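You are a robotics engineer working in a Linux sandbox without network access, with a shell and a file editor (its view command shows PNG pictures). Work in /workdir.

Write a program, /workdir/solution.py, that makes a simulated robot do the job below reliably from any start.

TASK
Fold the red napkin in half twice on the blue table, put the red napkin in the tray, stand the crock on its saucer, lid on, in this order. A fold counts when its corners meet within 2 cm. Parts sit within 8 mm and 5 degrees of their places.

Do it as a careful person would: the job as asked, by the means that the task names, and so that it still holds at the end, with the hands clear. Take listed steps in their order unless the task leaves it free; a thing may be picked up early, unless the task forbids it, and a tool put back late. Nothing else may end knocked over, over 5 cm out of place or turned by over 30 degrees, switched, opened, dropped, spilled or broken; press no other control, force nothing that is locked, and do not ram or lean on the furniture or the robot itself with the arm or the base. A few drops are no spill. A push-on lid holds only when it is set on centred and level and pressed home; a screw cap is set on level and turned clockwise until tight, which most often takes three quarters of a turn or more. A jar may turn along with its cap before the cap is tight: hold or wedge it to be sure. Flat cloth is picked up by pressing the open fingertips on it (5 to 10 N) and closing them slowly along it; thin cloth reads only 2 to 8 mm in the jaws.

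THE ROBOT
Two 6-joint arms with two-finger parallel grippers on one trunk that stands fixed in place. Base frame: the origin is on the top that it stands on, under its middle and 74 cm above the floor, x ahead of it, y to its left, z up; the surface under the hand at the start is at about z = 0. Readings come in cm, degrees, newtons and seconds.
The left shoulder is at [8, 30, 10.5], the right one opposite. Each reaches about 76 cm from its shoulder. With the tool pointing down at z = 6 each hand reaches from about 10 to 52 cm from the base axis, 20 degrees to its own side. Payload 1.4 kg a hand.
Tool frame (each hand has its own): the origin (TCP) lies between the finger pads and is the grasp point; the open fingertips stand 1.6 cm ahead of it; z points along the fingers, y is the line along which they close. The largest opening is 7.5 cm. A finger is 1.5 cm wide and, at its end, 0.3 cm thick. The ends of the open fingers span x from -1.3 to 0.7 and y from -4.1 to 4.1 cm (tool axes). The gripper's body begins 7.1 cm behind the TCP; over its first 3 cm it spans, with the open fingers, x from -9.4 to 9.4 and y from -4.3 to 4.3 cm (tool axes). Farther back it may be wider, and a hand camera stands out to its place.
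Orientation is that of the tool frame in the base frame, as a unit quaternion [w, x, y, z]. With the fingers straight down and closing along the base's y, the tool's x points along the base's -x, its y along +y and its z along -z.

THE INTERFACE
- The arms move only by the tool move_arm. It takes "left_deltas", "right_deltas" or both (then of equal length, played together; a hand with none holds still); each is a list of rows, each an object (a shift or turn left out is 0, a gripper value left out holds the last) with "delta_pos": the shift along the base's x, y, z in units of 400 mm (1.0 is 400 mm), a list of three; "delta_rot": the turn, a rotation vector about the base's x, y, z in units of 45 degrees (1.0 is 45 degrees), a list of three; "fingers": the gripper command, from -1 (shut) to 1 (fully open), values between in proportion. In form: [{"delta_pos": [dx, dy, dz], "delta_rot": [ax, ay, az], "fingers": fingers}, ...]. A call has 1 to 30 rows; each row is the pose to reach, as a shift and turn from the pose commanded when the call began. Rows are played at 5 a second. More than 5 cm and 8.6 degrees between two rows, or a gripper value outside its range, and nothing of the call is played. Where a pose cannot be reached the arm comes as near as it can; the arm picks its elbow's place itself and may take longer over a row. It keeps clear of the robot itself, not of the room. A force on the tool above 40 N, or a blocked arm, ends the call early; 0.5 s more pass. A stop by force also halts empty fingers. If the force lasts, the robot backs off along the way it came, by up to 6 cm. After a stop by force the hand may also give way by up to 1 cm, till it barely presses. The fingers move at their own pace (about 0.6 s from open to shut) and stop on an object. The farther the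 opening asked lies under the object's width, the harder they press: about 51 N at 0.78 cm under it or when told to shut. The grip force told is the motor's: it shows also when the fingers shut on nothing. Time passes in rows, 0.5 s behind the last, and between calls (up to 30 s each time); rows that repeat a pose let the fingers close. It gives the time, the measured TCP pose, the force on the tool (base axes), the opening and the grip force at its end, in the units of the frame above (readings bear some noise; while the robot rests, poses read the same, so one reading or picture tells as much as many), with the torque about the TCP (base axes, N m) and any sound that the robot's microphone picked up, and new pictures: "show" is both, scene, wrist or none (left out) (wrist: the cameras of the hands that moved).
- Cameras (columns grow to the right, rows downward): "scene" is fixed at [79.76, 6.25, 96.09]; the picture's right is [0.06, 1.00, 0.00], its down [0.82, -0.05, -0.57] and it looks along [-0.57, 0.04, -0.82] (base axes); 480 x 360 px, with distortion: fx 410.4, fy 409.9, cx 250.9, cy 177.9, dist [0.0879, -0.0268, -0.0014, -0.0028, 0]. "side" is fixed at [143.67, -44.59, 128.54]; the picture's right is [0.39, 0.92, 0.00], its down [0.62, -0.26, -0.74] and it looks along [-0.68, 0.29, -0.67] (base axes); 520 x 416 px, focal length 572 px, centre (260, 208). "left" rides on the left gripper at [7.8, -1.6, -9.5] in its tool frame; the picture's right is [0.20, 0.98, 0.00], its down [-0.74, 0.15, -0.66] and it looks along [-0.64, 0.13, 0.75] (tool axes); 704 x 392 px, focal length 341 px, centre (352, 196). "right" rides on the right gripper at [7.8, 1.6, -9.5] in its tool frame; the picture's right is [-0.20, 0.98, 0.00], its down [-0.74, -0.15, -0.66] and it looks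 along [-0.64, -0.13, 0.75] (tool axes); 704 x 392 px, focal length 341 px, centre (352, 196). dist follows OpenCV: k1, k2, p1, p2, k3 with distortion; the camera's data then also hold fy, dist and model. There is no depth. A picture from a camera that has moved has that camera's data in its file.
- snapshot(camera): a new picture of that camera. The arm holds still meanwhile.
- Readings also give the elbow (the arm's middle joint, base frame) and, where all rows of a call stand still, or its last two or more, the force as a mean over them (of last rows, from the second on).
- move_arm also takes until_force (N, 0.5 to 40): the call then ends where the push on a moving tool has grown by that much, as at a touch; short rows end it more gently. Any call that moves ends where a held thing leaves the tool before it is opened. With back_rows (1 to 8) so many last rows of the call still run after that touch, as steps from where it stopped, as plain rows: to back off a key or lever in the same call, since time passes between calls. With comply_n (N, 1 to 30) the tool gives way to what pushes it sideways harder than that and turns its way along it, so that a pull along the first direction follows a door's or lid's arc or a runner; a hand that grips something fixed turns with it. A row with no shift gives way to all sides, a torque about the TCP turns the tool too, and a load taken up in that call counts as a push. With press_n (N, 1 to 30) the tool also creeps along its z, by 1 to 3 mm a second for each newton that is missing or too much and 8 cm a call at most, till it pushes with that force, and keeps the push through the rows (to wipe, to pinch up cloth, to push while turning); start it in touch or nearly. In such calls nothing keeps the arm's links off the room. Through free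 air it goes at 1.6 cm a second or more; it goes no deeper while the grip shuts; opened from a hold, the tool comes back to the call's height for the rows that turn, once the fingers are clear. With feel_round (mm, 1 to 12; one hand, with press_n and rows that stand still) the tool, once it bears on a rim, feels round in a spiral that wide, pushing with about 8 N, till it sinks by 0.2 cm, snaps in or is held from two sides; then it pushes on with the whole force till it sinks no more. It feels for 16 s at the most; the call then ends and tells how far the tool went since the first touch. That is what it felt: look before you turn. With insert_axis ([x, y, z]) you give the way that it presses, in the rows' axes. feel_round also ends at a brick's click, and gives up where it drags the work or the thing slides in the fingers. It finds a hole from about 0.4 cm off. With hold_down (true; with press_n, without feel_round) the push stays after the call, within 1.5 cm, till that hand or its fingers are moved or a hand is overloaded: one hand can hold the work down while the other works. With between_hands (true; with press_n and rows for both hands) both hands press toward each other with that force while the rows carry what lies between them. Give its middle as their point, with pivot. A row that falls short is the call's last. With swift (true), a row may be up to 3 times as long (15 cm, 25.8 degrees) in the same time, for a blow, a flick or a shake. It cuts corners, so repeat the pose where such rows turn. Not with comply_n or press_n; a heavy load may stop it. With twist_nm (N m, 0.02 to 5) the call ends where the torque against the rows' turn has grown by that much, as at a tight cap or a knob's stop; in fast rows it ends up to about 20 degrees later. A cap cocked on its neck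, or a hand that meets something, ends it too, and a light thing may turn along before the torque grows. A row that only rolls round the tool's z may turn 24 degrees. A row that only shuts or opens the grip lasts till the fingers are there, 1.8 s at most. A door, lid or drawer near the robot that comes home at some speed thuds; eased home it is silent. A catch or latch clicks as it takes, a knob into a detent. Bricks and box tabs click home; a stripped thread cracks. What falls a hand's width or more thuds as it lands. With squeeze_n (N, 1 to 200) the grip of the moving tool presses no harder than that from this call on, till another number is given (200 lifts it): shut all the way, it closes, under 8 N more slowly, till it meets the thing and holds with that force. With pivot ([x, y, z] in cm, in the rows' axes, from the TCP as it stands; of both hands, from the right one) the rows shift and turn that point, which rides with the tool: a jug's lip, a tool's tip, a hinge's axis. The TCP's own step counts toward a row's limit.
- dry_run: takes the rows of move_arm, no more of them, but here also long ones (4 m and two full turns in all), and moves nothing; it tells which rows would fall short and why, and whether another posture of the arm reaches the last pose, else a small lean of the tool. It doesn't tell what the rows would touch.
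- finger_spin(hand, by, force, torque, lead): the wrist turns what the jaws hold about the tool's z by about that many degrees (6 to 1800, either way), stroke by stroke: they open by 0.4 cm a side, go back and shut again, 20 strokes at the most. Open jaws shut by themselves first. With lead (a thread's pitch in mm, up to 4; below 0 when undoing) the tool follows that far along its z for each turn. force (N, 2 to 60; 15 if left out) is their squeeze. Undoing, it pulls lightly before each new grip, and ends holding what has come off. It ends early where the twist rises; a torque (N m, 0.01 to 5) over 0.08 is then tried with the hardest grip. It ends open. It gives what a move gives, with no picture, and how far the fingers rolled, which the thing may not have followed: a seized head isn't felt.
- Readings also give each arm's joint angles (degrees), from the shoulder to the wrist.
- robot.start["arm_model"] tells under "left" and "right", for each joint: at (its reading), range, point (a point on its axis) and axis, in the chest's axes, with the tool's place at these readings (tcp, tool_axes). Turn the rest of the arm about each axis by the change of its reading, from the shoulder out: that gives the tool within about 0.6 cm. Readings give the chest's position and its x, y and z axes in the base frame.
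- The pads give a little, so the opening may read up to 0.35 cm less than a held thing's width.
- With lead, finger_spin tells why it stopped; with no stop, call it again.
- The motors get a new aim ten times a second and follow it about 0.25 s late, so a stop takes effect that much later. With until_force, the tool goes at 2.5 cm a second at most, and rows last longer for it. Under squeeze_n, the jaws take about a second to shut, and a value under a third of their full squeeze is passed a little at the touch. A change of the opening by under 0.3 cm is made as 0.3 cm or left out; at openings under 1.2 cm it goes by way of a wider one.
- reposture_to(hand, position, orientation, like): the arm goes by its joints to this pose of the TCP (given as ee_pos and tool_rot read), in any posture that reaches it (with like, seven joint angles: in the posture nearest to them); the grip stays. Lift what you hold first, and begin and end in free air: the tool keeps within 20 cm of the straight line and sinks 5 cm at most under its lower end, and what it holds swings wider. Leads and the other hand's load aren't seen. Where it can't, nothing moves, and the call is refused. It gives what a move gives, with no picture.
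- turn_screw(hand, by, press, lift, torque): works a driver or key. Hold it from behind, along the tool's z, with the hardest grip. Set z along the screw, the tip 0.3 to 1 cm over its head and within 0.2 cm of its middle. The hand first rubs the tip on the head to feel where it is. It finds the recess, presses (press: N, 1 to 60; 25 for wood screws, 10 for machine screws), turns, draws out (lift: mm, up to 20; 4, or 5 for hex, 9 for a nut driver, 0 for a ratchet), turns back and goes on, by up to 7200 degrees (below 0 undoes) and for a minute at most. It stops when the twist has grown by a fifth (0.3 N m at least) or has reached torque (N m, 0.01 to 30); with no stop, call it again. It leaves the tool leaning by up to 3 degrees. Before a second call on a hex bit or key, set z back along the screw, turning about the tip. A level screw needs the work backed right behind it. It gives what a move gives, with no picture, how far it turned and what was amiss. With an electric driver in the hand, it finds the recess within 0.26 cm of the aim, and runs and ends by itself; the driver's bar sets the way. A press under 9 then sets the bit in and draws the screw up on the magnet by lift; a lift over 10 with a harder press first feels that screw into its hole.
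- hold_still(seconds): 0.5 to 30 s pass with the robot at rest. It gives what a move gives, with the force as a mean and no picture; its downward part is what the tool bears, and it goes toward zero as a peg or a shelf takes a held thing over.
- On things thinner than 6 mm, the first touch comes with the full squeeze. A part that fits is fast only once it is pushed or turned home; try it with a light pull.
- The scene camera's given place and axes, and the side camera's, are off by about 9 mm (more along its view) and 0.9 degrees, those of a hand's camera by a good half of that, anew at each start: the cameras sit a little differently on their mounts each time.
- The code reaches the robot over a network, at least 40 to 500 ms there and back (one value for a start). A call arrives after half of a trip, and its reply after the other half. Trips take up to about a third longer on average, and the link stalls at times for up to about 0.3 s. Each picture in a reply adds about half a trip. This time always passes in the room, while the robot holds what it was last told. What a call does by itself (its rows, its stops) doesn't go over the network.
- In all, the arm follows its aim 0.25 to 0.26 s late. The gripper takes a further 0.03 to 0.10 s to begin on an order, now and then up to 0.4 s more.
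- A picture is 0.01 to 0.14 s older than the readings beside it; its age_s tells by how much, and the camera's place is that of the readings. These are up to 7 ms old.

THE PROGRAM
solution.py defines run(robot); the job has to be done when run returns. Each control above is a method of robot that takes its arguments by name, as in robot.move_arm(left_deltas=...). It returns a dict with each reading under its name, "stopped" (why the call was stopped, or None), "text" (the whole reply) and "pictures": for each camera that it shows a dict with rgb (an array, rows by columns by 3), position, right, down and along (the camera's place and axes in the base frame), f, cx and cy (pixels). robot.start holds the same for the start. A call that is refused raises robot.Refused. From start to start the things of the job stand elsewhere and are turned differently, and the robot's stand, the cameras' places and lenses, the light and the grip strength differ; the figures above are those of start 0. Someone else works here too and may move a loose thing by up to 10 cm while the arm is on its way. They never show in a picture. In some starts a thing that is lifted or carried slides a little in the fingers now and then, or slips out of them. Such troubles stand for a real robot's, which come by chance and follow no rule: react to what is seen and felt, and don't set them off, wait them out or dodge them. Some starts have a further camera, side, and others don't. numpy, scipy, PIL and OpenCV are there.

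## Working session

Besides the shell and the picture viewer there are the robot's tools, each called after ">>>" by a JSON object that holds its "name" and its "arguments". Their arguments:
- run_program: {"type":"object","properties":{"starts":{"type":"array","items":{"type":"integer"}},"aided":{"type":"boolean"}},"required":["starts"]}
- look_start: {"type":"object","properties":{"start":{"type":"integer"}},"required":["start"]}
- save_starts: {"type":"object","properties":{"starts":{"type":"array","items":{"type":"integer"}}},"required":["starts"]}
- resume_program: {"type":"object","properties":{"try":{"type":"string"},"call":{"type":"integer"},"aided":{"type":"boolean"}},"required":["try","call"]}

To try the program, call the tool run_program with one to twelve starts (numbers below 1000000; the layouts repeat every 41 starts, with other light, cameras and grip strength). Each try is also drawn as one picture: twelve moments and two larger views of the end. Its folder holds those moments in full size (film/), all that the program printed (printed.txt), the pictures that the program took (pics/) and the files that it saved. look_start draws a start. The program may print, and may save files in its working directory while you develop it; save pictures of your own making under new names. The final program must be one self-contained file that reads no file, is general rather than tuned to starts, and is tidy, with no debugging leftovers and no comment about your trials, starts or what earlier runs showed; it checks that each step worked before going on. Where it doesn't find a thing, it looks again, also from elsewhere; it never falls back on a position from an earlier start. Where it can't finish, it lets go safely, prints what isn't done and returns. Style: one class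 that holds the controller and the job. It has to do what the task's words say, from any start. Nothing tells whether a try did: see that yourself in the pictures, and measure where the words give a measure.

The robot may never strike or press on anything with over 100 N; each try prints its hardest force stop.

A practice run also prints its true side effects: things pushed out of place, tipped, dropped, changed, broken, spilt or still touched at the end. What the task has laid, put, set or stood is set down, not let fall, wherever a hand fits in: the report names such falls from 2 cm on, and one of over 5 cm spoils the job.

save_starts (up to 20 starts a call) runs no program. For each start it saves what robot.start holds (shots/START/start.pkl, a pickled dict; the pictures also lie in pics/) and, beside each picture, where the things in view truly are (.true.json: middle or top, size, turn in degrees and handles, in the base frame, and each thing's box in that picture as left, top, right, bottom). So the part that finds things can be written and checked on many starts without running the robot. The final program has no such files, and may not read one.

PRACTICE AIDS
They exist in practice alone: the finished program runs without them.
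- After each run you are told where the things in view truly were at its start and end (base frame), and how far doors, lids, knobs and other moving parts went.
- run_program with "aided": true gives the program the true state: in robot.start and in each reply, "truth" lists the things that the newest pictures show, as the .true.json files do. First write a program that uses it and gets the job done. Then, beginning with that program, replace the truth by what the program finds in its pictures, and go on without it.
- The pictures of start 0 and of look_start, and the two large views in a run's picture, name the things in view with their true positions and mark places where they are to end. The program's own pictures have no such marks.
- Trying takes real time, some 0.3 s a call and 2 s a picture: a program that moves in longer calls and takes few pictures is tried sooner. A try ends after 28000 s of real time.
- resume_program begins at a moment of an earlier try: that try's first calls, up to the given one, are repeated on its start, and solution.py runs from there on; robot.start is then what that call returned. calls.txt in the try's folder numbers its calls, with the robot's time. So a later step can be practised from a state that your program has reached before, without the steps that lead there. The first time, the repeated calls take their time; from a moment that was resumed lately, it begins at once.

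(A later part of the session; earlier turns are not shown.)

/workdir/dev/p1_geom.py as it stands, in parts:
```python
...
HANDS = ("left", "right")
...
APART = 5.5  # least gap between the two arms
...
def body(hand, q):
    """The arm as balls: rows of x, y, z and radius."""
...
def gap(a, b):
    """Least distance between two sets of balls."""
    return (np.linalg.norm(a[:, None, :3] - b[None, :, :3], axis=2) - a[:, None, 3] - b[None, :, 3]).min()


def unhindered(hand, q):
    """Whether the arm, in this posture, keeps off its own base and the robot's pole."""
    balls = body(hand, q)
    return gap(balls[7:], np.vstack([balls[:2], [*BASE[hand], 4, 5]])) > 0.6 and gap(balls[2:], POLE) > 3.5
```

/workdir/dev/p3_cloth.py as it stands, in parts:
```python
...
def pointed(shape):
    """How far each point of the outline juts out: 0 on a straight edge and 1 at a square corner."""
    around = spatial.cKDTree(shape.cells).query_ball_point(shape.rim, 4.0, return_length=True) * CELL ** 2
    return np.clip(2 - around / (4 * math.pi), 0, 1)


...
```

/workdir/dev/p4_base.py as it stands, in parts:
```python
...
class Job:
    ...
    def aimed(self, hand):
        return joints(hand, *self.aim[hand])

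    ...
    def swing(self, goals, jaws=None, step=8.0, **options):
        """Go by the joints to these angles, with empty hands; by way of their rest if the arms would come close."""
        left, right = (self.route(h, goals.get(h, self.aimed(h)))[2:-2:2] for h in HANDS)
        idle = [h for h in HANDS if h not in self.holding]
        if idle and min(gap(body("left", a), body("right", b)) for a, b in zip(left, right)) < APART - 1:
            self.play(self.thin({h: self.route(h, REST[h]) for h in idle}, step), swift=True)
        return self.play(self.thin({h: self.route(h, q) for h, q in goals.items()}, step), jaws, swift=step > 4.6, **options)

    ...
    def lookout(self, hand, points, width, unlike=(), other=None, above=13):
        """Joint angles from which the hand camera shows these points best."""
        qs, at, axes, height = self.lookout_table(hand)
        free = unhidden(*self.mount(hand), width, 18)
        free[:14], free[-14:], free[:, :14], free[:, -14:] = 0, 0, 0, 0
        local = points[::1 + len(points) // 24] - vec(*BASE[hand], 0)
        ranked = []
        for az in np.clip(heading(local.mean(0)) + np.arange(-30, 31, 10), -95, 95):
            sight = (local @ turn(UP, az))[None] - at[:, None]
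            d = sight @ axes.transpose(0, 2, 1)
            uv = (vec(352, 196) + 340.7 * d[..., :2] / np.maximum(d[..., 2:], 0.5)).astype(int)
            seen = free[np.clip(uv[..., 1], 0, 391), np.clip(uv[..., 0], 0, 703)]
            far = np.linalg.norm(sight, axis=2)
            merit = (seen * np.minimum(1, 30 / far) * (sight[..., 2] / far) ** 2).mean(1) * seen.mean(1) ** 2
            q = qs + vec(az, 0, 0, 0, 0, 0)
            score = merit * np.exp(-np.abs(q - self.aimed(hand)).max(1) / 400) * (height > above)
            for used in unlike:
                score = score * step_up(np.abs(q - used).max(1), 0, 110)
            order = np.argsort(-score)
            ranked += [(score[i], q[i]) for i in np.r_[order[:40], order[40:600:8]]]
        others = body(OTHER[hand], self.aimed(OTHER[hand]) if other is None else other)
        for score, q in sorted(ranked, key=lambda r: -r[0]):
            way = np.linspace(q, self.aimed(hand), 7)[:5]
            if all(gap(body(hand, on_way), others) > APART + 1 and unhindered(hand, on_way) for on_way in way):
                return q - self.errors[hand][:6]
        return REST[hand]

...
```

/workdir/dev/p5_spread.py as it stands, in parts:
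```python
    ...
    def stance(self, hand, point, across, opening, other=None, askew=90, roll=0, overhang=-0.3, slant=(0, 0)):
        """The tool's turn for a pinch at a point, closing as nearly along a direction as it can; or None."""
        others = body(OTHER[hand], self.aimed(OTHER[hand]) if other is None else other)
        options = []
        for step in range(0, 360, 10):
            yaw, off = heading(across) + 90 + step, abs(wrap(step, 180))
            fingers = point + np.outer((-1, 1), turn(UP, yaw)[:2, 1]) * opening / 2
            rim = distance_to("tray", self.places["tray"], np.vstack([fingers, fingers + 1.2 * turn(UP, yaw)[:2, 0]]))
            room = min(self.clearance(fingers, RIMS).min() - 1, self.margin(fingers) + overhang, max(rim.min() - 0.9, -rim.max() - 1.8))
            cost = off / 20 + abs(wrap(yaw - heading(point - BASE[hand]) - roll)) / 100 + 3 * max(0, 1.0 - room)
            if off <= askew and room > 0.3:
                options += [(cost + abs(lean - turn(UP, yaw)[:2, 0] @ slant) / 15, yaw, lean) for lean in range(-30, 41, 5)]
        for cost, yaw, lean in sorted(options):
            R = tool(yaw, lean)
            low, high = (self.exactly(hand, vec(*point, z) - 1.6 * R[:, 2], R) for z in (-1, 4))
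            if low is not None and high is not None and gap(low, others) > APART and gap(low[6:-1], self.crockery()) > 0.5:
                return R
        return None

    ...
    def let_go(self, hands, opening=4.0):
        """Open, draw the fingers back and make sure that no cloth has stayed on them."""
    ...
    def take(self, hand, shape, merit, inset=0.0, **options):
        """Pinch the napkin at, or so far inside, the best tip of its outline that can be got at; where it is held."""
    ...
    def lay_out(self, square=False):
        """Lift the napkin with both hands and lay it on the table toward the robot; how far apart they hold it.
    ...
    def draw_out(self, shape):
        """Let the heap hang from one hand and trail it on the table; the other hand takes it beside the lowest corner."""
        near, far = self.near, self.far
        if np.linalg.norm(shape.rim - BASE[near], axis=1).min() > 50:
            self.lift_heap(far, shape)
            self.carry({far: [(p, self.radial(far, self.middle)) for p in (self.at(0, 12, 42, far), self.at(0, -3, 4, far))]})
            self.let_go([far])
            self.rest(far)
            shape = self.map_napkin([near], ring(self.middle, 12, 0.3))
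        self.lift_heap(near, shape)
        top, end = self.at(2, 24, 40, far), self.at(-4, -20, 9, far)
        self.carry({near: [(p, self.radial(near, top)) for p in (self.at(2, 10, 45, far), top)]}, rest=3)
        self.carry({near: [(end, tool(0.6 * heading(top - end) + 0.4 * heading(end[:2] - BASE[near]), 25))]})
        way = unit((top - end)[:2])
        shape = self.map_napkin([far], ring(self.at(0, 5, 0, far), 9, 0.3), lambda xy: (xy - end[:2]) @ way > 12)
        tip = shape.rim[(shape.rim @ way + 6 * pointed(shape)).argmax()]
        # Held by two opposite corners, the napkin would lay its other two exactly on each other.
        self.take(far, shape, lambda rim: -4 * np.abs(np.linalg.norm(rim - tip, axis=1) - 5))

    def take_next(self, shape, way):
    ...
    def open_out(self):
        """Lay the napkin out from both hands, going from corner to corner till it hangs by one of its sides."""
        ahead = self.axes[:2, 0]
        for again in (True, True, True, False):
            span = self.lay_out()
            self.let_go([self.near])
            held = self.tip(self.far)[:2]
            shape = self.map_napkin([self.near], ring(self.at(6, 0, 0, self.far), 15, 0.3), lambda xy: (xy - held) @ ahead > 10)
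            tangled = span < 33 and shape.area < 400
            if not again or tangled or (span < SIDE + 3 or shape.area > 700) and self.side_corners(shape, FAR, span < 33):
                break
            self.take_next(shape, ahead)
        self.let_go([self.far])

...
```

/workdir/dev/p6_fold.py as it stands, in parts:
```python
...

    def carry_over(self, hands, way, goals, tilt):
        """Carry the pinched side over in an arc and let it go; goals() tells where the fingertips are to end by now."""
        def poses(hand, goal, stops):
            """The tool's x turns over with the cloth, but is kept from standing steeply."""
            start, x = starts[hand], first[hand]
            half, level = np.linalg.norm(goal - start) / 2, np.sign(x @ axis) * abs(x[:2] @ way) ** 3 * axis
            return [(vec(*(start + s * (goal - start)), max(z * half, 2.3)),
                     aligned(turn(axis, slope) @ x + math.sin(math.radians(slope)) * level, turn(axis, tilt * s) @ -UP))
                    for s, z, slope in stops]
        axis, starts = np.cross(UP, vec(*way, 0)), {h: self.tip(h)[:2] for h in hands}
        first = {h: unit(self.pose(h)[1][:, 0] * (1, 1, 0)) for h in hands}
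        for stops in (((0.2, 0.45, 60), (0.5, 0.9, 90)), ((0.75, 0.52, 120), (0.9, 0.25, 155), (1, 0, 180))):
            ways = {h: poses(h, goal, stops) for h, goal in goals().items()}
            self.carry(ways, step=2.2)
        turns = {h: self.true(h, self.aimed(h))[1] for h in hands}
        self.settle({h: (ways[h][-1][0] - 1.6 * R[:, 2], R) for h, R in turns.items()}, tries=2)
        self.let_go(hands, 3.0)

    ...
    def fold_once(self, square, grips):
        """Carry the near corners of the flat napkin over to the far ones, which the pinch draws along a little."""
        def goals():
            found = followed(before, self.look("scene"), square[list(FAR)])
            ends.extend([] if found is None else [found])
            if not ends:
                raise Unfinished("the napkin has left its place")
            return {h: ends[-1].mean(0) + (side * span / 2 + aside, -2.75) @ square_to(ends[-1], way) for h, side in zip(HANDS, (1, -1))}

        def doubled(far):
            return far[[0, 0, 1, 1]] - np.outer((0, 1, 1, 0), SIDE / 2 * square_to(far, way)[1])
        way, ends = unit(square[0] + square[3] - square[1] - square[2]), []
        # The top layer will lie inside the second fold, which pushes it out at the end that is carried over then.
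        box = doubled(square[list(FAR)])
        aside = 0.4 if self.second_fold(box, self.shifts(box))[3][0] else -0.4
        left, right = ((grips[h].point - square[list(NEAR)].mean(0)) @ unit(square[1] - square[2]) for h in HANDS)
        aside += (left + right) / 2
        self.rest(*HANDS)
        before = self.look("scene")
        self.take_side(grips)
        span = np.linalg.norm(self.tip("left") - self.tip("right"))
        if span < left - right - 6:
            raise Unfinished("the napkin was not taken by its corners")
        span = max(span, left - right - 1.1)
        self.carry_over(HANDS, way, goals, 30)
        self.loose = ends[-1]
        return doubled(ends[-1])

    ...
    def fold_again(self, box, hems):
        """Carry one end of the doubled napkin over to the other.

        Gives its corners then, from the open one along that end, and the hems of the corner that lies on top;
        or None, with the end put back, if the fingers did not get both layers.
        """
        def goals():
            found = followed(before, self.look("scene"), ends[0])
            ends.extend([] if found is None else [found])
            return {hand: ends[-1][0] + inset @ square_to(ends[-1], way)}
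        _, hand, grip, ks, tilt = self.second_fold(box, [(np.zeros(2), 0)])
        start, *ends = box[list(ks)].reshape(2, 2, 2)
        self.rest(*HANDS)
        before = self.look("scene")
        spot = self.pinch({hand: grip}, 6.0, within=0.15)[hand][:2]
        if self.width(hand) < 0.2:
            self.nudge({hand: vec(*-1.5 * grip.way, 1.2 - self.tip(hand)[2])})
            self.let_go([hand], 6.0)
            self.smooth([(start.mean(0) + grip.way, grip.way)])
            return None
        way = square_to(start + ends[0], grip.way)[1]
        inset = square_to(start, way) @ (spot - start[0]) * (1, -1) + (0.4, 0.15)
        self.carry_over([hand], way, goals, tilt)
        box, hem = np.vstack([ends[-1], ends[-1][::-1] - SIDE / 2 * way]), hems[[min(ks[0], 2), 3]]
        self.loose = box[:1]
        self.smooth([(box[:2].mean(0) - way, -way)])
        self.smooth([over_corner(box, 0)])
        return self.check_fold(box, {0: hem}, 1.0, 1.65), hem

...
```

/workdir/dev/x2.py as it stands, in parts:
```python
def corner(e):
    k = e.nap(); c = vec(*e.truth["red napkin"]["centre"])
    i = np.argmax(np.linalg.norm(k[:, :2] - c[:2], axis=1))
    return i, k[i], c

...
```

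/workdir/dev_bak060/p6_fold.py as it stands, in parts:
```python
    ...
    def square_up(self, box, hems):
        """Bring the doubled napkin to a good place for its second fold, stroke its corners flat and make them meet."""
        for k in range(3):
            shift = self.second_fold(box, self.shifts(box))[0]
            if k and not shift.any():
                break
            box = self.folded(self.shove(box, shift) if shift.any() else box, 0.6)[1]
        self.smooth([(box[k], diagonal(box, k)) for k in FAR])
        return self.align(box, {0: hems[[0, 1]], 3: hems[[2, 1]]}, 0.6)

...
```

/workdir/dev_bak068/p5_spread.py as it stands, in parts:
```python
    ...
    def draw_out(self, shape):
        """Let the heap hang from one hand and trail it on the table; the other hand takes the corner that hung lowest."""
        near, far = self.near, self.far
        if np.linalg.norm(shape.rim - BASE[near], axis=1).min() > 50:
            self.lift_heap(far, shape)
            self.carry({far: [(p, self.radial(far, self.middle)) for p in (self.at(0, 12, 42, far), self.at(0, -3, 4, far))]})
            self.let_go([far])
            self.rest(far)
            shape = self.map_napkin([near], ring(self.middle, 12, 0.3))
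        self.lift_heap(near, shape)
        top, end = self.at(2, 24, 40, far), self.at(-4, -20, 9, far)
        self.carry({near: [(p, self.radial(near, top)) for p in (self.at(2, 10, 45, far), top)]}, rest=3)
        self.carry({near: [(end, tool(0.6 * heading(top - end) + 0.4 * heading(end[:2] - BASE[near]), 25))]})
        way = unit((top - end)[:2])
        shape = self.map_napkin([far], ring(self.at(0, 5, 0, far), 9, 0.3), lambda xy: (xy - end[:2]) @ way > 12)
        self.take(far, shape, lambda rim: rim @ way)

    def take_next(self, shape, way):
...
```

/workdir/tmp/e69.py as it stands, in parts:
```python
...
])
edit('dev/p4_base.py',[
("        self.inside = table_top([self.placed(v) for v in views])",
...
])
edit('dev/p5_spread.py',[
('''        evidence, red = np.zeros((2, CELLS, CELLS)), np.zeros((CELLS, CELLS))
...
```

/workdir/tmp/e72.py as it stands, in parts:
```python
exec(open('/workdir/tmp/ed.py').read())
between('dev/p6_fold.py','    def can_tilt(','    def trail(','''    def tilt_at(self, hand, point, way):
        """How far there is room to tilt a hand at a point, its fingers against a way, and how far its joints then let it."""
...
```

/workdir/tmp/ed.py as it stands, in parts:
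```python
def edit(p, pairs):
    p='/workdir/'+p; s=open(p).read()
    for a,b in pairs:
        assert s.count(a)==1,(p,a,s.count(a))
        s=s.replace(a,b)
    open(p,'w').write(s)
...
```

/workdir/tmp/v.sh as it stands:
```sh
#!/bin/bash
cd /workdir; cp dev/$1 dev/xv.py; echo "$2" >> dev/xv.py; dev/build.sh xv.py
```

```bash
cd /workdir; cat dev/p1_geom.py | sed -n 60,135p; cat tmp/ed.py; cat tmp/lk2.py; cat dev/x36.py
```

```text
def tool(yaw, lean=0.0):
    """Tool frame turned by yaw about the vertical, its fingers leaning toward that heading."""
    return turn(UP, yaw) @ turn((0, -1, 0), lean) @ DOWN


def dipped(R, low):
    """The tool tilted so that its finger toward a level vector is the lower one, by as many degrees as that is long."""
    return turn(np.cross(UP, R[:, 1]), low[:2] @ R[:2, 1]) @ R


def aligned(x, z):
    """The tool frame with this x whose fingers point as nearly as can be along z."""
    x = unit(x)
    z = unit(z - (z @ x) * x)
    return np.column_stack([x, np.cross(z, x), z])


def joints(hand, p, R):
    """Base, shoulder, elbow, wrist pitch, wrist yaw and roll angles of a tool pose; out of reach, the arm is straight."""
    x, z = R[:, 0], R[:, 2]
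    w = p - 4.4 * x - 16.63 * z
    az = math.atan2(w[1] - BASE[hand][1], w[0] - BASE[hand][0])
    rad, lat = vec(math.cos(az), math.sin(az), 0), vec(-math.sin(az), math.cos(az), 0)
    pitch = math.atan2(z @ rad, z[2]) % (2 * math.pi)
    r = math.hypot(*(w[:2] - BASE[hand])) - 2.0 - 7.4 * math.sin(pitch)
    h = w[2] - 10.5 - 7.4 * math.cos(pitch)
    bend = math.acos(max(-1.0, min(1.0, (r * r + h * h - 26.4 ** 2 - 25.22 ** 2) / (2 * 26.4 * 25.22))))
    shoulder = math.atan2(r, h) - math.atan2(25.22 * math.sin(bend), 26.4 + 25.22 * math.cos(bend))
    elbow = bend + math.radians(13.76)
    x0 = math.cos(pitch) * rad - math.sin(pitch) * UP
    roll = math.atan2(x @ np.cross(z, x0), x @ x0)
    return np.degrees([az, shoulder, elbow, pitch - shoulder - elbow, math.asin(np.clip(z @ lat, -1, 1)), roll])


def forward(hand, q):
    """Tool pose at the angles that joints() gives."""
    az, shoulder, elbow, wrist, side, roll = np.radians(q)
    rad, lat = vec(math.cos(az), math.sin(az), 0), vec(-math.sin(az), math.cos(az), 0)
    link = lambda a: math.sin(a) * rad + math.cos(a) * UP
    pitch = shoulder + elbow + wrist
    w = vec(*BASE[hand], 10.5) + 2 * rad + 26.4 * link(shoulder)
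    w = w + 25.22 * link(shoulder + elbow - math.radians(13.76)) + 7.4 * link(pitch)
    z = math.cos(side) * link(pitch) + math.sin(side) * lat
    x0 = link(pitch + math.pi / 2)
    x = math.cos(roll) * x0 + math.sin(roll) * np.cross(z, x0)
    return w + 4.4 * x + 16.63 * z, np.column_stack([x, np.cross(z, x), z])


def slack(q):
    """Degrees between joint angles and their nearest limit."""
    return min(140 - abs(q[0]), q[1] + 35, 112 - q[1], q[2] - 30, 170 - q[2],
               87 - abs(q[3]), 85 - abs(q[4]), 117 - abs(q[5]))


def body(hand, q):
    """The arm as balls: rows of x, y, z and radius."""
    az, shoulder, elbow = np.radians(q[:3])
    rad = vec(math.cos(az), math.sin(az), 0)
    link = lambda a: math.sin(a) * rad + math.cos(a) * UP
    s = vec(*BASE[hand], 10.5) + 2 * rad
    e = s + 26.4 * link(shoulder)
    w = e + 25.22 * link(shoulder + elbow - math.radians(13.76))
    p, R = forward(hand, q)
    arm = [s, (s + e) / 2, e, (2 * e + w) / 3, (e + 2 * w) / 3, w]
    return np.vstack([np.c_[arm, [5.5] * 5 + [6.6]], np.c_[p + GRIPPER[:, :3] @ R.T, GRIPPER[:, 3]]])


def gap(a, b):
    """Least distance between two sets of balls."""
    return (np.linalg.norm(a[:, None, :3] - b[None, :, :3], axis=2) - a[:, None, 3] - b[None, :, 3]).min()


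def unhindered(hand, q):
    """Whether the arm, in this posture, keeps off its own base and the robot's pole."""
    balls = body(hand, q)
    return gap(balls[7:], np.vstack([balls[:2], [*BASE[hand], 4, 5]])) > 0.6 and gap(balls[2:], POLE) > 3.5
def edit(p, pairs):
    p='/workdir/'+p; s=open(p).read()
    for a,b in pairs:
        assert s.count(a)==1,(p,a,s.count(a))
        s=s.replace(a,b)
    open(p,'w').write(s)
def between(p,a,b,new):
    p='/workdir/'+p; s=open(p).read(); i=s.index(a); k=s.index(b,i) if b else len(s)
    open(p,'w').write(s[:i]+new+s[k:])
exec(open('/workdir/tmp/rep.py').read())
for a in sys.argv[1:]:
    run,call=a.split(':'); run=f'{run[:3]}_start{run[4:]}'; call=int(call); T=trace(run)
    mv=[t for t in T if t[0]=='move' and t[1]<call-1][-1]; vw=[t for t in T if t[0]=='view' and t[1]==call][0]; Z=[t for t in T if t[0]=='zone'][0][2]
    j=Job(FakeRobot(mv[3]|{'pictures':{}})); j.errors=vw[5]; j.places=vw[6]; j.__dict__.update(Z); j.aim={h:forward(h,q) for h,q in mv[2].items()}
    h=vw[2]; o=OTHER[h]
    print(a,h,'aim',j.aimed(h),j.tip(h),'other',j.aimed(o),j.tip(o),'gap now',gap(body(h,j.aimed(h)),body(o,j.aimed(o))),'rest gap',gap(body(h,REST[h]),body(o,j.aimed(o))))
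    pts=ring(j.at(6,0,0,j.far),15,0.3); q=j.lookout(h,pts,0.0); print('  ->',q, [round(gap(body(h,w),body(o,j.aimed(o))),1) for w in np.linspace(q,j.aimed(h),7)])
    qs,at,axes,height=j.lookout_table(h); az0=heading(pts.mean(0)[:2]-BASE[h])
    for d in range(-30,61,10):
        g=np.array([gap(body(h,x+vec(az0+d,0,0,0,0,0)),body(o,j.aimed(o))) for x in qs[::6]]); print('   az',round(az0+d),(g>APART+1).mean().round(2),end='')
    print()


def spy(j):
    """Logs the truth round strokes, tugs and measurements."""
    S = dict(ids=None, stage="", frame=None)
    plain = {n: getattr(j, n) for n in ("fold_once", "fold_again", "to_tray", "folded", "smooth", "second_fold", "carry", "spread", "trail")}
    plain["misfit"] = misfit

    def note(tag, look=True):
        if not j.truth or S["ids"] is None:
            return
        if look:
            j.look("scene")
        C = own(j)[S["ids"]]
        ev(j, "note", what=tag, **S)
        if S["stage"] == "doubled":
            F = square_to(C[[0, 3], :2], j.truth["red napkin"]["centre"][:2] - C[0, :2]) * [[-1], [1]]
            j.log("P", S["stage"], tag, meet(j)[0], np.round(np.r_[F @ (C[1] - C[0])[:2], C[1, 2], C[0, 2]], 1), np.round(np.r_[F @ (C[2] - C[3])[:2] * (-1, 1), C[2, 2], C[3, 2]], 1))
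        elif S["frame"] is not None:
            j.log("P", S["stage"], tag, meet(j)[1], *[np.round(np.r_[S["frame"] @ (c - C[0])[:2], c[2] - C[0, 2]], 1) for c in C[1:]], "A z", C[0, 2], "top", j.truth["red napkin"]["top_z"])

    def spread():
        S.update(ids=None, stage="", frame=None)
        return plain["spread"]()

    def fold_once(square, grips):
        if j.truth:
            S.update(ids=[int(np.linalg.norm(own(j)[:, :2] - c, axis=1).argmin()) for c in square], stage="doubled")
        r = plain["fold_once"](square, grips)
        note("folded")
        return r

    def second_fold(box, shifts):
        r = plain["second_fold"](box, shifts)
        if len(shifts) == 1 and S["ids"] and S["stage"] == "quartered" and r[3][0] == 0:
            S["ids"] = S["ids"][::-1]
        return r

    def fold_again(box, hems):
        S["stage"] = "quartered"
        if j.truth and int(os.getcwd().split("start")[-1]) % 41 in EASY:
            j.lenience = 1.5
        ids = S["ids"]
        r = plain["fold_again"](box, hems)
        if r is None:
            S.update(ids=ids, stage="doubled", frame=None)
            j.log("PUT BACK")
        return r

    def to_tray(box, hem):
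        S["stage"] = "tray"
        return plain["to_tray"](box, hem)

    def folded(guess, height):
        r = plain["folded"](guess, height)
        if S["stage"] != "doubled":
            S["frame"] = corner_axes(r[1], 0)
        note("mapped", False)
        return r

    def smooth(ends):
        if S["stage"] == "quartered":
            if S["frame"] is None:
                way = ends[0][1]
                side = vec(-way[1], way[0])
                S["frame"] = np.array([way, side * np.sign(side @ (j.truth["red napkin"]["centre"][:2] - own(j)[S["ids"][0], :2]))]) if j.truth else None
            note("unstroked")
        plain["smooth"](ends)

    def carry(*a, **kw):
        if S["stage"] == "tray":
            note("pinched")
        return plain["carry"](*a, **kw)

    def spy_misfit(shape, box, k, hem):
        r = plain["misfit"](shape, box, k, hem)
        if j.truth and S["ids"]:
            ev(j, "misfit", box=box, k=k, hem=hem, found=r, **S)
        j.log("P  misfit", k, f"{r:.2f}", "top", top_corner(shape, box[k], corner_axes(box, k), hem), "sides", np.round(sides(box), 1), f"ragged {ragged(shape.rim, box):.1f}")
        return r

    def spy_followed(before, after, points):
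        r = plain["followed"](before, after, points)
        j.log("followed", None if r is None else brief(r - points))
        return r
    plain["followed"] = followed
    globals()["followed"] = spy_followed
    globals()["misfit"] = spy_misfit
    for n, f in list(locals().items()):
        if n in plain and n != "misfit":
            setattr(j, n, f)
    play = j.play

    def timed(*a, **kw):
        if j.truth and j.state["time"] > LIMIT:
            raise RuntimeError("time")
        return play(*a, **kw)
    j.play = timed


def experiment(j):
    spy(j)
    try:
        j.do()
        print("end", round(j.state["time"]))
    except RuntimeError as e:
        print("stopped", e)
```

```bash
cd /workdir; sed -n 1,249p dev/p3_cloth.py
```

```text
# ---------------------------------------------------------------- the napkin

SIDE = 31.4
CELL, CELLS = 0.25, 320  # the grid on which the napkin is mapped
FAR, NEAR = (0, 3), (1, 2)  # the left and the right corner of a side
CHECK = 2.35  # from one stripe of its pattern to the next
HEMS = (-0.33, 0.88)  # how far the first stripe lies inside one edge, and inside the opposite one
NIP = 2.0  # how far inside its closed corner the quartered napkin is taken
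PATIENCE = 1500  # seconds after which the napkin is not laid out anew
Shape = namedtuple("Shape", "cells red rim area")  # the napkin as it lies, seen from above
Grip = namedtuple("Grip", "point turn way")  # where and how the fingers are set down, and the way into the cloth


def depth_map(mask):
    """How far each point of the coarse map lies inside a region; negative outside."""
    return (cv2.distanceTransform(mask, cv2.DIST_L2, 3) - cv2.distanceTransform(1 - mask, cv2.DIST_L2, 3)) * MAP_STEP - 1


def table_top(views, known):
    """The coarse map of how far each point lies inside the edge of the blue table, which bears the known points."""
    votes = sum(overhead(v, ("table",), 0)[0] * (1 if v["name"] in HANDS else 0.2) for v in views)
    blue = cv2.morphologyEx((votes > 0.9).astype(np.uint8), cv2.MORPH_OPEN, np.ones((9, 9), np.uint8))
    count, labels, stats, _ = cv2.connectedComponentsWithStats(blue)
    cells = np.vstack([np.argwhere(labels == 1 + stats[1:, cv2.CC_STAT_AREA].argmax()), (known - MAP_ORIGIN) / MAP_STEP])[:, ::-1]
    top = cv2.fillConvexPoly(np.zeros_like(blue), cv2.convexHull(cells.astype(np.int32)), 1)
    return depth_map(cv2.erode(top, np.ones((1, 7), np.uint8)))


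def distance_to(name, place, xy):
    """Level distance from points to a rigid thing; negative inside it."""
    if name in RIMS:
        return np.linalg.norm(xy - place[:2], axis=-1) - SIZES[name][0]
    local = np.abs((xy - place[:2]) @ turn(UP, place[2])[:2, :2]) - TRAY[0] - vec(1, -1) * place[3]
    return np.linalg.norm(np.maximum(local, 0), axis=-1) + np.minimum(local.max(-1), 0)


def cloth_evidence(view, points, hidden, plain):
    """For a grid of points: how well the picture shows them as napkin, how well as bare table, and how red.

    The pale squares are told from what lies round the cloth only where that is plain table or tray.
    """
    uv, depth = project(view, points)
    sight = view["at"] - points
    far = np.linalg.norm(sight, axis=2)
    t = sample(view["tints"], uv)
    seen = (sample(view["free"], uv) > 0) & (depth > 3) & (sight[..., 2] > 0.45 * far)
    for x, y, z, radius in hidden:
        along = np.clip(((vec(x, y, z) - points) * sight).sum(2) / far ** 2, 0, 1)
        seen &= np.linalg.norm(points + along[..., None] * sight - vec(x, y, z), axis=2) > radius
    warmth = t[..., 0] - t[..., 1]
    red = (sample(view["is"]["red"], uv) > 0.5) & seen
    red = cv2.morphologyEx(red.astype(np.uint8), cv2.MORPH_OPEN, np.ones((2, 2), np.uint8))
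    near_red = cv2.distanceTransform(1 - red, cv2.DIST_L2, 3) * CELL < np.where(plain, 1.9, 0.85)
    cloth = seen & ((red > 0) | near_red & (warmth > 0.2) & (t[..., 1] > -0.29) & (t[..., 2] > -1.5))
    bare = seen & ~cloth & (t[..., 2] > -1.0)
    quality = view["f"] / far * (sight[..., 2] / far) ** 2
    return np.array([quality * cloth, quality * bare, t[..., 0]])


def silhouette(cloth, bare, weight):
    """Mask of the weightiest patch where the evidence speaks for the napkin."""
    square = np.ones((3, 3), np.uint8)
    mask = cv2.morphologyEx((cloth > bare).astype(np.uint8), cv2.MORPH_CLOSE, square)
    mask = cv2.morphologyEx(ndimage.binary_fill_holes(mask).astype(np.uint8), cv2.MORPH_OPEN, square)
    labels = cv2.connectedComponents(cv2.dilate(mask, square))[1]
    return mask * (labels == np.bincount(labels.ravel(), (mask * weight).ravel()).argmax())


def shape_of(xy, mask, red):
    contours = cv2.findContours(mask, cv2.RETR_EXTERNAL, cv2.CHAIN_APPROX_NONE)[0]
    return Shape(xy[mask > 0], red[mask > 0], xy[0, 0] + CELL * np.vstack(contours)[:, 0, ::-1], mask.sum() * CELL ** 2)


def pointed(shape):
    """How far each point of the outline juts out: 0 on a straight edge and 1 at a square corner."""
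    around = spatial.cKDTree(shape.cells).query_ball_point(shape.rim, 4.0, return_length=True) * CELL ** 2
    return np.clip(2 - around / (4 * math.pi), 0, 1)


def inward(shape, point):
    """The way from a point of the outline into the cloth."""
    return unit(shape.cells[np.linalg.norm(shape.cells - point, axis=1) < 5].mean(0) - point)


def nearest(points, point):
    return points[np.linalg.norm(points - point, axis=1).argmin()]


def corners(shape, ahead):
    """Corners of the four straight sides that fit the outline: far left, near left, near right, far right."""
    rim = shape.rim
    box = cv2.boxPoints(cv2.minAreaRect(rim.astype(np.float32))).astype(float)
    for reach in (2.5, 1.2, 0.7):
        lines = []
        for a, b in zip(box, np.roll(box, -1, 0)):
            along = unit(b - a)
            s, off = (rim - a) @ along, (rim - a) @ (-along[1], along[0])
            used = (s > 1) & (s < np.linalg.norm(b - a) - 1) & (np.abs(off) < reach)
            if used.sum() > 12:
                fit = cv2.fitLine(rim[used].astype(np.float32), cv2.DIST_L1, 0, 0.01, 0.01)[:, 0].astype(float)
                if abs(fit[:2] @ along) > 0.95:
                    along, a = fit[:2], fit[2:]
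            normal = vec(-along[1], along[0])
            normal *= np.sign(normal @ (a - box.mean(0)))
            lines.append([*normal, normal @ a + CELL / 2])
        lines = np.array(lines)
        box = np.array([np.linalg.lstsq(lines[[k - 1, k], :2], lines[[k - 1, k], 2], rcond=None)[0] for k in range(4)])
    box = box[np.argsort([heading(c - box.mean(0)) for c in box])]
    return np.roll(box, -np.argmax([unit(box[k] - box[(k + 1) % 4]) @ ahead[:2] for k in range(4)]), 0)


def sides(box):
    """Lengths of the left, near, right and far side."""
    return np.linalg.norm(box - np.roll(box, -1, 0), axis=1)


def blunt(shape, box):
    """How far the cloth falls short of each corner."""
    return np.array([np.linalg.norm(nearest(shape.rim, c) - c) for c in box])


def ragged(rim, box):
    """How far points of the outline stray from the four sides."""
    polygon = box.astype(np.float32)
    return np.percentile([abs(cv2.pointPolygonTest(polygon, (float(x), float(y)), True)) for x, y in rim], 98)


def lies_open(shape, box):
    return np.abs(sides(box) - SIDE).max() < 1.5 and blunt(shape, box).max() < 2.6 and ragged(shape.rim, box) < 1.6


def hems(shape, square):
    """How far the pattern's first stripe lies inside the left, near, right and far edge of the flat napkin."""
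    fit = []
    for ends in zip(square, np.roll(square, -1, 0)):
        inside = (shape.cells - ends[0]) @ square_to(ends, square.mean(0) - ends[0])[1]
        weight = np.maximum(1 - np.abs(inside - 1.2 - CHECK) / CHECK, 0)
        fit.append(weight * (shape.red - weight @ shape.red / weight.sum()) @ np.cos(2 * np.pi * (inside - HEMS[0]) / CHECK))
    return np.array([HEMS[int(fit[k] < fit[k - 2])] for k in range(4)])


def top_corner(shape, corner, axes, hem):
    """The outermost place near a corner of the outline where the pattern runs as at a corner of the cloth; or None.

    The axes point along the two edges that meet there, and hem tells how far along each the first stripe lies.
    """
    def scan(image, kernel):
        return cv2.filter2D(image, -1, kernel.astype(np.float32), borderType=cv2.BORDER_CONSTANT)

    def mean(image):
        return ndimage.gaussian_filter(image * mask, 1.6 / CELL) / np.maximum(ndimage.gaussian_filter(mask, 1.6 / CELL), 1e-3)
    origin = nearest(shape.cells, corner) - 64 * CELL
    index = np.round((shape.cells - origin) / CELL).astype(int)
    used = (np.abs(index - 64) <= 64).all(1)
    mask, red = np.zeros((2, 129, 129), np.float32)
    mask[tuple(index[used].T)], red[tuple(index[used].T)] = 1, shape.red[used]
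    red -= mean(red)
    red *= mask / np.sqrt(mean(red ** 2) + 1e-4)
    fits = []
    for angle in range(-28, 29, 4):
        uv = CELL * (np.indices((65, 65)).transpose(1, 2, 0) - 32) @ turn(UP, angle)[:2, :2] @ axes.T
        stripes = np.clip(2.2 * np.cos(2 * np.pi * (uv - hem) / CHECK), -1, 1)
        checks = stripes.sum(2) + 0.35 * stripes.prod(2)
        bands = [((uv[..., e] - 0.15) // CHECK == row) & (np.abs(uv[..., 1 - e] - 1.5 - CHECK) < CHECK) for e in (0, 1) for row in (0, 1)]
        fits.append([scan(red, (checks - checks[band].mean()) * band / checks[band].std() / band.sum()) for band in bands])
        fits[-1].append(scan(1 - mask, (np.abs(uv - 3.15) < 2.85).all(2) * (uv.sum(2) > 2) * CELL ** 2))
    total = np.array(fits)[:, :4].mean(1)
    *bands, bare = np.take_along_axis(np.array(fits), total.argmax(0)[None, None], 0)[0]
    fit = np.min(bands, axis=0)
    peaks = (total.max(0) == ndimage.maximum_filter(total.max(0), 5)) & (fit > 0.45) & (bare < 0.5)
    found = (origin + CELL * np.argwhere(peaks) - corner) @ axes.T
    merit = np.where((np.abs(found - 2) < 5).all(1), np.minimum(fit[peaks], 0.68) - 0.055 * found.sum(1), 0)
    return found[merit.argmax()] if merit.max(initial=0) > 0.25 else None


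def misfit(shape, box, k, hem):
    """How far apart the corners lie that should meet at corner k of the folded napkin; infinite if the top one is not seen."""
    axes, lengths = corner_axes(box, k), sides(box)
    top, rim = top_corner(shape, box[k], axes, hem), (shape.rim - box[k]) @ axes.T
    if top is None:
        return math.inf
    jutting = rim[(rim @ [[1, 0.45], [0.45, 1]]).argmin(0)]
    # Where the outline is too long for the folds, the top layer sticks out and hides the corners beneath.
    if lengths[1] > 0.75 * SIDE:
        hidden = 0, 1.6 * (lengths[min(k, 2)] - 15.8)
    else:
        hidden = 1.6 * (lengths[[1, 3]].mean() - 15.3), lengths[0] - 16
    inset = np.abs(top - jutting.min(0).clip(-0.3, 1) - 0.1)
    return max(np.linalg.norm(np.maximum(inset, hidden)), np.linalg.norm(jutting[0] - jutting[1]) - 0.4)


def drift(before, after, point):
    """How well the pattern round a point is found again in a later picture, and how far it has shifted."""
    def patch(view, half):
        return sample(view["is"]["red"].astype(np.float32), project(view, plane(point - half, 0.1, (20 * half + 1,) * 2, 0.3))[0])
    fit = cv2.matchTemplate(patch(after, 10), patch(before, 5), cv2.TM_CCOEFF_NORMED)
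    shift = 0.1 * np.array(np.unravel_index(fit.argmax(), fit.shape)) - 5
    return fit.max() * (np.linalg.norm(shift) < 4.5), shift


def followed(before, after, points):
    """Where points of the cloth have got to between two pictures; None if none of them is found again."""
    found = [drift(before, after, p) for p in points]
    fit, shift = max(found, key=lambda f: f[0])
    return points + [s if f > 0.8 and np.linalg.norm(s - shift) < 2.2 else shift for f, s in found] if fit > 0.8 else None


def bezier(points, count):
    s = np.linspace(0, 1, count)[:, None, None]
    return sum(math.comb(3, k) * s ** k * (1 - s) ** (3 - k) * p for k, p in enumerate(points))


def trailing(paths, way, length):
    """Which way a thing points that is drawn along these paths and trails so far behind."""
    ways = [np.broadcast_to(way, paths[0].shape)]
    for step in np.diff(paths, axis=0):
        ahead = length * ways[-1] + step
        ways.append(ahead / np.linalg.norm(ahead, axis=-1, keepdims=True))
    return np.array(ways)


def diagonal(box, k):
    """The way from a corner into the cloth."""
    return unit(unit(box[k - 1] - box[k]) + unit(box[(k + 1) % 4] - box[k]))


def corner_axes(box, k):
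    """Two directions, square to each other, along the sides from corner k to corner 3 - k and to its other neighbour."""
    middle = diagonal(box, k)
    return np.array([unit(middle + unit(edge - (edge @ middle) * middle)) for edge in box[[3 - k, k ^ 1]] - box[k]])


def over_corner(box, k, angle=45):
    """The end of a stroke that passes over corner k at an angle to the side toward corner 3 - k, and the way into the cloth."""
    inner = toward(angle) @ corner_axes(box, k)
    return box[k] + 1.3 * (diagonal(box, k) - inner), inner


def border(box):
    """Points along the four sides."""
    return np.linspace(box, np.roll(box, -1, 0), 8, endpoint=False).reshape(-1, 2)


def square_to(ends, way):
    """The direction of the side between two corners, and the one square to it that is nearest a way."""
    along = unit(ends[0] - ends[1])
    return np.array([along, unit(way - (way @ along) * along)])
```

```bash
cd /workdir; cat > tmp/e70.py <<'EOF'
exec(open('/workdir/tmp/ed.py').read())
edit('dev/p4_base.py', [
("min(gap(body(\"left\", a), body(\"right\", b)) for a, b in zip(left, right)) < APART - 1:",
 "min(gap(body(\"left\", a)[1:], body(\"right\", b)[1:]) for a, b in zip(left, right)) < APART - 1:"),
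("""        for score, q in sorted(ranked, key=lambda r: -r[0]):
            way = np.linspace(q, self.aimed(hand), 7)[:5]
            if all(gap(body(hand, on_way), others) > APART + 1 and unhindered(hand, on_way) for on_way in way):
""",
"""        least = min(APART + 1, gap(body(hand, self.aimed(hand))[1:], others) - 1.2)
        for score, q in sorted(ranked, key=lambda r: -r[0]):
            way = np.linspace(q, self.aimed(hand), 7)[:5]
            if all(gap(body(hand, on_way)[1:], others) > least and unhindered(hand, on_way) for on_way in way):
"""),
])
edit('dev/p5_spread.py', [
("gap(low, others) > APART and", "gap(low[1:], others) > APART and"),
("the other hand takes it beside the lowest corner.", "the other hand takes the corner that hung lowest."),
("""        tip = shape.rim[(shape.rim @ way + 6 * pointed(shape)).argmax()]
        # Held by two opposite corners, the napkin would lay its other two exactly on each other.
        self.take(far, shape, lambda rim: -4 * np.abs(np.linalg.norm(rim - tip, axis=1) - 5))
""", """        self.take(far, shape, lambda rim: rim @ way)
"""),
("""        for again in (True, True, True, False):
            span = self.lay_out()
            self.let_go([self.near])
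            held""", """        for k in range(3):
            span = self.lay_out()
            self.let_go([self.near])
            if k == 2 or k and span < 34:
                break
            held"""),
("""            tangled = span < 33 and shape.area < 400
            if not again or tangled or (span""", """            if (span"""),
])
edit('dev/p6_fold.py', [
("def carry_over(self, hands, way, goals, tilt):", "def carry_over(self, hands, way, goals, tilt, arc):"),
("for stops in (((0.2, 0.45, 60), (0.5, 0.9, 90)), ((0.75, 0.52, 120), (0.9, 0.25, 155), (1, 0, 180))):", "for stops in (arc[:2], arc[2:]):"),
("self.carry_over(HANDS, way, goals, 30)", "self.carry_over(HANDS, way, goals, 30, HIGH_ARC)"),
("self.carry_over([hand], way, goals, tilt)", "self.carry_over([hand], way, goals, tilt, LOW_ARC)"),
("+ (0.4, 0.15)", "+ (0.55, 0.8)"),
])
edit('dev/p3_cloth.py', [
("PATIENCE = 1500", """# Stops of a fold: share of the way, height over half the way, and how far the cloth has turned over.
HIGH_ARC = ((0.2, 0.45, 60), (0.53, 1.0, 90), (0.76, 0.66, 120), (0.9, 0.34, 155), (1, 0, 180))
LOW_ARC = ((0.2, 0.45, 60), (0.5, 0.9, 90), (0.75, 0.52, 120), (0.9, 0.25, 155), (1, 0, 180))
PATIENCE = 1500"""),
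])
EOF
python3 tmp/e70.py; grep -n "APART" dev/p1_geom.py; tmp/v.sh x36.py 'LIMIT, EASY = 850, ()'; timeout 200 python3 tmp/lk2.py 069_1933:83 069_1933:128 061_1892:122 061_1878:129; cat tmp/f4.py; cat tmp/mf.py
```

```text
18:APART = 5.5  # least gap between the two arms
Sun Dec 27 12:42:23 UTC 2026
import ok
069_1933:83 left aim [ 58.9  -14.74 112.29  66.07  -6.82  25.89] [19.59 49.11 11.93] other [75.28 51.07 47.39 79.19  0.03  9.81] [17.57 13.31  3.7 ] gap now 5.866656555492844 rest gap 6.0287917612783435
  -> [ 30.45 -17.42  73.22  78.41 -24.07 -98.09] [np.float64(6.4), np.float64(6.5), np.float64(6.4), np.float64(6.2), np.float64(6.1), np.float64(6.0), np.float64(5.9)]
   az -30 0.0   az -20 0.0   az -10 0.0   az 0 0.0   az 10 0.0   az 20 0.0   az 30 0.0   az 40 0.51   az 50 0.56   az 60 0.6
069_1933:128 left aim [ 46.46 -11.59 113.96  71.21  -3.92  13.78] [21.06 43.49 10.43] other [74.69 48.72 55.82 58.09  0.18  9.24] [19.44 19.27  1.39] gap now 5.370233167916576 rest gap 4.497409377771659
  -> [ 30.45 -17.42  73.22  78.41 -24.07 -98.09] [np.float64(4.8), np.float64(4.9), np.float64(5.0), np.float64(5.1), np.float64(5.2), np.float64(5.3), np.float64(5.4)]
   az -30 0.0   az -20 0.0   az -10 0.0   az 0 0.0   az 10 0.0   az 20 0.0   az 30 0.0   az 40 0.0   az 50 0.0   az 60 0.0
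061_1892:122 left aim [ 48.83 -15.74 116.23  66.71  -4.37  15.98] [36.6  34.16 37.31] other [74.17 44.58 63.13 54.84  0.29  8.81] [19.28 17.64  1.29] gap now 6.497510534442911 rest gap 5.53228421939737
  -> [ 30.28 -17.42  73.26  78.45 -23.72 -98.09] [np.float64(5.9), np.float64(6.0), np.float64(6.1), np.float64(6.2), np.float64(6.3), np.float64(6.4), np.float64(6.5)]
   az -30 0.0   az -20 0.0   az -10 0.0   az 0 0.0   az 10 0.0   az 20 0.0   az 30 0.0   az 40 0.0   az 50 0.99   az 60 0.91
061_1878:129 left aim [ 20. -15.  65.  80.   0.  -0.] [31.59 39.57 37.51] other [ 70.72  40.55  89.71  11.35  17.1  -23.72] [20.13 21.5   4.16] gap now 6.020089153317228 rest gap 6.020089153317228
  -> [ -0.24  -4.65  68.71  71.46 -37.33 -90.42] [np.float64(5.5), np.float64(5.5), np.float64(5.6), np.float64(5.7), np.float64(5.8), np.float64(5.9), np.float64(6.0)]
   az -60 0.0   az -50 0.0   az -40 0.0   az -30 0.0   az -20 0.0   az -10 0.0   az 0 0.0   az 10 0.0   az 20 0.0   az 30 0.0
exec(open('/workdir/tmp/rep.py').read())
import re
np.set_printoptions(precision=1,suppress=True,linewidth=220,floatmode='fixed')
def arr(s): return np.array(json.loads(s))
def num(s): return np.array([float(x) for x in re.findall(r'-?\d+\.?\d*(?:e-?\d+)?',s)])
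for f in sorted(glob.glob('runs/026*/log.txt')+glob.glob('runs/05[2-4]*/log.txt')+glob.glob('runs/06[019]*/log.txt')):
    L=open(f).read().split('\n'); I=[i for i,l in enumerate(L) if '> fold_again' in l]
    if not I: continue
    T=trace(f.split('/')[1]); M={t[1]:t for t in T if t[0]=='move'}
    def C(call):
        for k in sorted((k for k in M if k<=call),reverse=True):
            n=[x for x in M[k][3].get('truth',[]) if x['name']=='red napkin']
            if n: return np.array(n[0]['own_corners'])
    for i in I:
        c0=int(L[i][1:].split()[0]); blk=L[i+1:i+16]
        p=[m for m in (re.search(r'pinch (\w+) (\[.*?\]) at (\[.*?\]) op .* w (\S+)',x) for x in blk) if m]
        g=[(k,m) for k,m in enumerate(re.match(r"\[(\d+) .*let_go .*'(\[.*?\])'",x) for x in blk) if m]
        if not p or not g: continue
        h=p[0][1]; grip=num(p[0][2]); spot=num(p[0][3])[:2]; tip=arr(g[0][1][2]); cg=int(g[0][1][1]); C0=C(c0)
        o=np.argsort(np.linalg.norm(C0[:,:2]-grip,axis=1)); mov,sta=o[:2],o[2:]
        way=unit(C0[sta,:2].mean(0)-C0[mov,:2].mean(0)); side=vec(-way[1],way[0]); side*=-np.sign(side@(C0[mov,:2].mean(0)-grip))*1
        H=arr(re.search(r'\[\[.*?\]\]',blk[g[0][0]+1]).group(0)); R=C(cg+3)
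        N=[x for x in (re.search(r'nap +(\[\[.*\]\])',x) for x in L[i+g[0][0]+3:i+40]) if x]
        if not N: continue
        E=arr(N[0][1]); z=from_quat(M[max(k for k in M if k<=cg)][3][h+'_tool_rot'])[:,2]; tilt=math.degrees(math.atan2(-z[:2]@way,-z[2]))
        u=lambda X,k:-(X[k,:2]-X[sta,:2].mean(0))@way; v=lambda X,k:(X[k,:2]-X[sta,:2].mean(0))@side
        print(f[5:8],f[14:18],h[0],f"tilt {tilt:3.0f} w {p[0][4]:4} len {np.linalg.norm(C0[sta,:2].mean(0)-C0[mov,:2].mean(0)):.1f} spot-in {(spot-C0[mov,:2].mean(0))@way:.1f} drag {(H[sta,:2]-C0[sta,:2]).mean(0)@way:4.1f} tip u {-(tip[:2]-H[sta,:2].mean(0))@way:.1f} z {tip[2]:.1f} dv {(tip[:2]-H[sta,:2].mean(0))@side-(spot-C0[mov,:2].mean(0))@side:4.1f}",'held u',u(H,mov),'z',H[mov,2],'end u',u(E,mov),'v',v(E,mov),'z',E[mov,2])
exec(open('/workdir/tmp/rep.py').read())
np.set_printoptions(precision=1)
for d in sorted(glob.glob('runs/'+sys.argv[1])):
    T=trace(d[5:]); shape=None; out=[]
    for t in T:
        if t[0]=='shape': shape=Shape(*t[2])
        if t[0]=='ev' and t[2]=='misfit':
            m=t[3]; C=m['C'][m['ids']]; box=m['box']; k=m['k']
            if m['stage']=='doubled': true=np.linalg.norm((C[k]-C[k^1])[:2])
            else: true=np.linalg.norm(C[:,None,:2]-C[None,:,:2],axis=2).max()
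            out.append(f"{m['stage'][0]}{k} {misfit(shape,box,k,m['hem']):.1f}/{true:.1f}")
    print(d[-4:],' '.join(out))
```

```bash
cd /workdir; python3 - <<'EOF'
exec(open('/workdir/tmp/ed.py').read())
edit('dev/p4_base.py', [("least = min(APART + 1, gap(body(hand, self.aimed(hand))[1:], others) - 1.2)", "least = np.clip(gap(body(hand, self.aimed(hand))[1:], others) - 1.2, 3, APART + 1)")])
EOF
tmp/v.sh x36.py 'LIMIT, EASY = 850, ()'; (timeout 280 python3 tmp/mf.py '069*' > tmp/mf69.txt &  timeout 280 python3 tmp/mf.py '06[0-8]*' > tmp/mf6.txt; wait); cat tmp/mf69.txt tmp/mf6.txt | grep -v '^.... $'
```

```text
import ok
1927 d0 1.2/1.3 d3 0.1/0.2 q0 1.4/1.5 t0 1.2/1.9
1934 d0 0.6/0.7 d3 1.8/2.1 d0 0.7/0.7 d3 1.7/2.2 d0 1.9/0.7 d3 1.7/1.9 d0 1.8/1.9 d3 1.0/0.9 d0 1.8/1.8 d3 0.1/0.9 d0 1.4/1.9 d3 0.8/0.9
1939 d0 0.4/0.9 d3 0.5/0.4 q0 2.6/1.5 q0 1.6/1.5 t0 1.9/2.2 t0 1.6/2.1
1940 d0 2.0/1.1 d3 3.0/1.2 d0 1.3/1.2 d3 1.1/1.2 d0 1.3/1.1 d3 0.8/1.3 q0 4.7/4.0 q0 3.7/4.0 q0 3.5/4.0
1945 d0 2.0/2.6 d3 1.0/1.0 d0 2.4/2.6 d3 1.1/1.0 d0 2.3/2.6 d3 0.9/0.9
1947 d0 2.2/3.1 d3 2.3/1.5 d0 2.0/3.5 d3 1.0/1.4 d0 1.8/3.5 d3 1.0/1.5
1951 d0 0.8/0.9 d3 0.1/0.1 q0 1.1/1.5 t0 1.9/2.3 t0 2.0/2.2 t0 2.0/2.3
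1955 d0 1.5/0.9 d3 2.1/2.3 d0 1.7/1.9 d3 2.4/2.5 d0 1.7/1.8 d3 1.9/2.6 d0 3.6/3.7 d3 2.6/2.4 d0 3.1/3.3 d3 2.3/2.5 d0 3.0/3.3 d3 2.6/2.4
1846 d0 0.1/0.4 d3 0.5/0.3 d0 0.2/0.3 d3 0.5/0.4 d0 0.2/0.4 d3 0.5/0.4 d0 0.2/0.6 d3 0.6/0.4 q0 1.8/1.7 q0 3.6/1.4
1849 d0 0.2/0.2 d3 0.3/0.4 q0 3.2/3.7 q0 4.0/3.7 q0 3.7/3.5 q0 3.2/5.8 q0 inf/6.3 q0 inf/7.5
1855 d0 0.7/2.1 d3 0.5/0.4
1861 d0 2.4/3.9 d3 0.4/0.6 d0 6.5/3.0 d3 0.5/0.4 d0 1.9/2.8 d3 1.7/1.4 d0 3.9/3.1 d3 1.9/1.4 d0 1.2/1.8 d3 1.6/1.2
1868 d0 0.4/0.3 d3 0.3/0.2 q0 2.3/2.8 q0 1.0/2.3 q0 1.3/2.3 q0 1.1/3.3 q0 1.3/4.1 q0 1.7/5.0
1871 d0 0.5/0.2 d3 0.1/0.7 q0 1.2/1.4 t0 0.5/1.3
1874 d0 0.3/0.4 d3 0.4/0.5 q0 1.7/1.7 q0 0.7/3.3 t0 2.6/3.3
1882 d0 0.4/0.7 d3 1.5/1.7 d0 0.5/0.9 d3 4.5/1.9 d0 0.6/0.9 d3 3.7/1.3 d0 1.4/1.3 d3 inf/1.6 d0 1.1/1.3 d3 inf/1.6 d0 1.1/1.3 d3 2.7/1.6
1878 d0 0.3/0.4 d3 0.9/0.5 q0 inf/3.6 q0 5.1/4.4 q0 3.9/4.4 d0 0.7/0.6 d3 0.6/0.4 q0 1.4/1.7 t0 1.2/2.1
1887 d0 4.2/3.5 d3 1.9/1.0 d0 inf/3.8 d3 0.7/1.1 d0 4.2/3.8 d3 1.6/1.1
1892 d0 2.7/0.5 d3 0.1/0.7 d0 3.6/0.9 d3 1.0/0.6 d0 3.9/0.9 d3 0.6/0.6
1903 d0 3.0/3.5 d3 1.7/1.4 d0 2.4/3.5 d3 1.8/1.4 d0 2.7/3.3 d3 0.9/1.4
1906 d0 2.7/2.8 d3 1.0/1.0 q0 2.6/2.5 t0 2.4/2.2
1912 d0 1.1/0.9 d3 0.9/1.3 d0 0.6/1.1 d3 1.3/1.1 q0 1.2/15.2 t0 2.4/15.8 t0 2.2/16.0 t0 2.4/15.9
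1915 d0 0.6/0.4 d3 0.7/0.7 d0 0.4/0.4 d3 0.5/0.7 q0 0.8/1.0 t0 1.1/1.2
1918 d0 0.4/0.7 d3 1.6/1.2 d0 0.5/0.6 d3 1.4/1.0 q0 1.2/23.0
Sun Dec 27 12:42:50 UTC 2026
```

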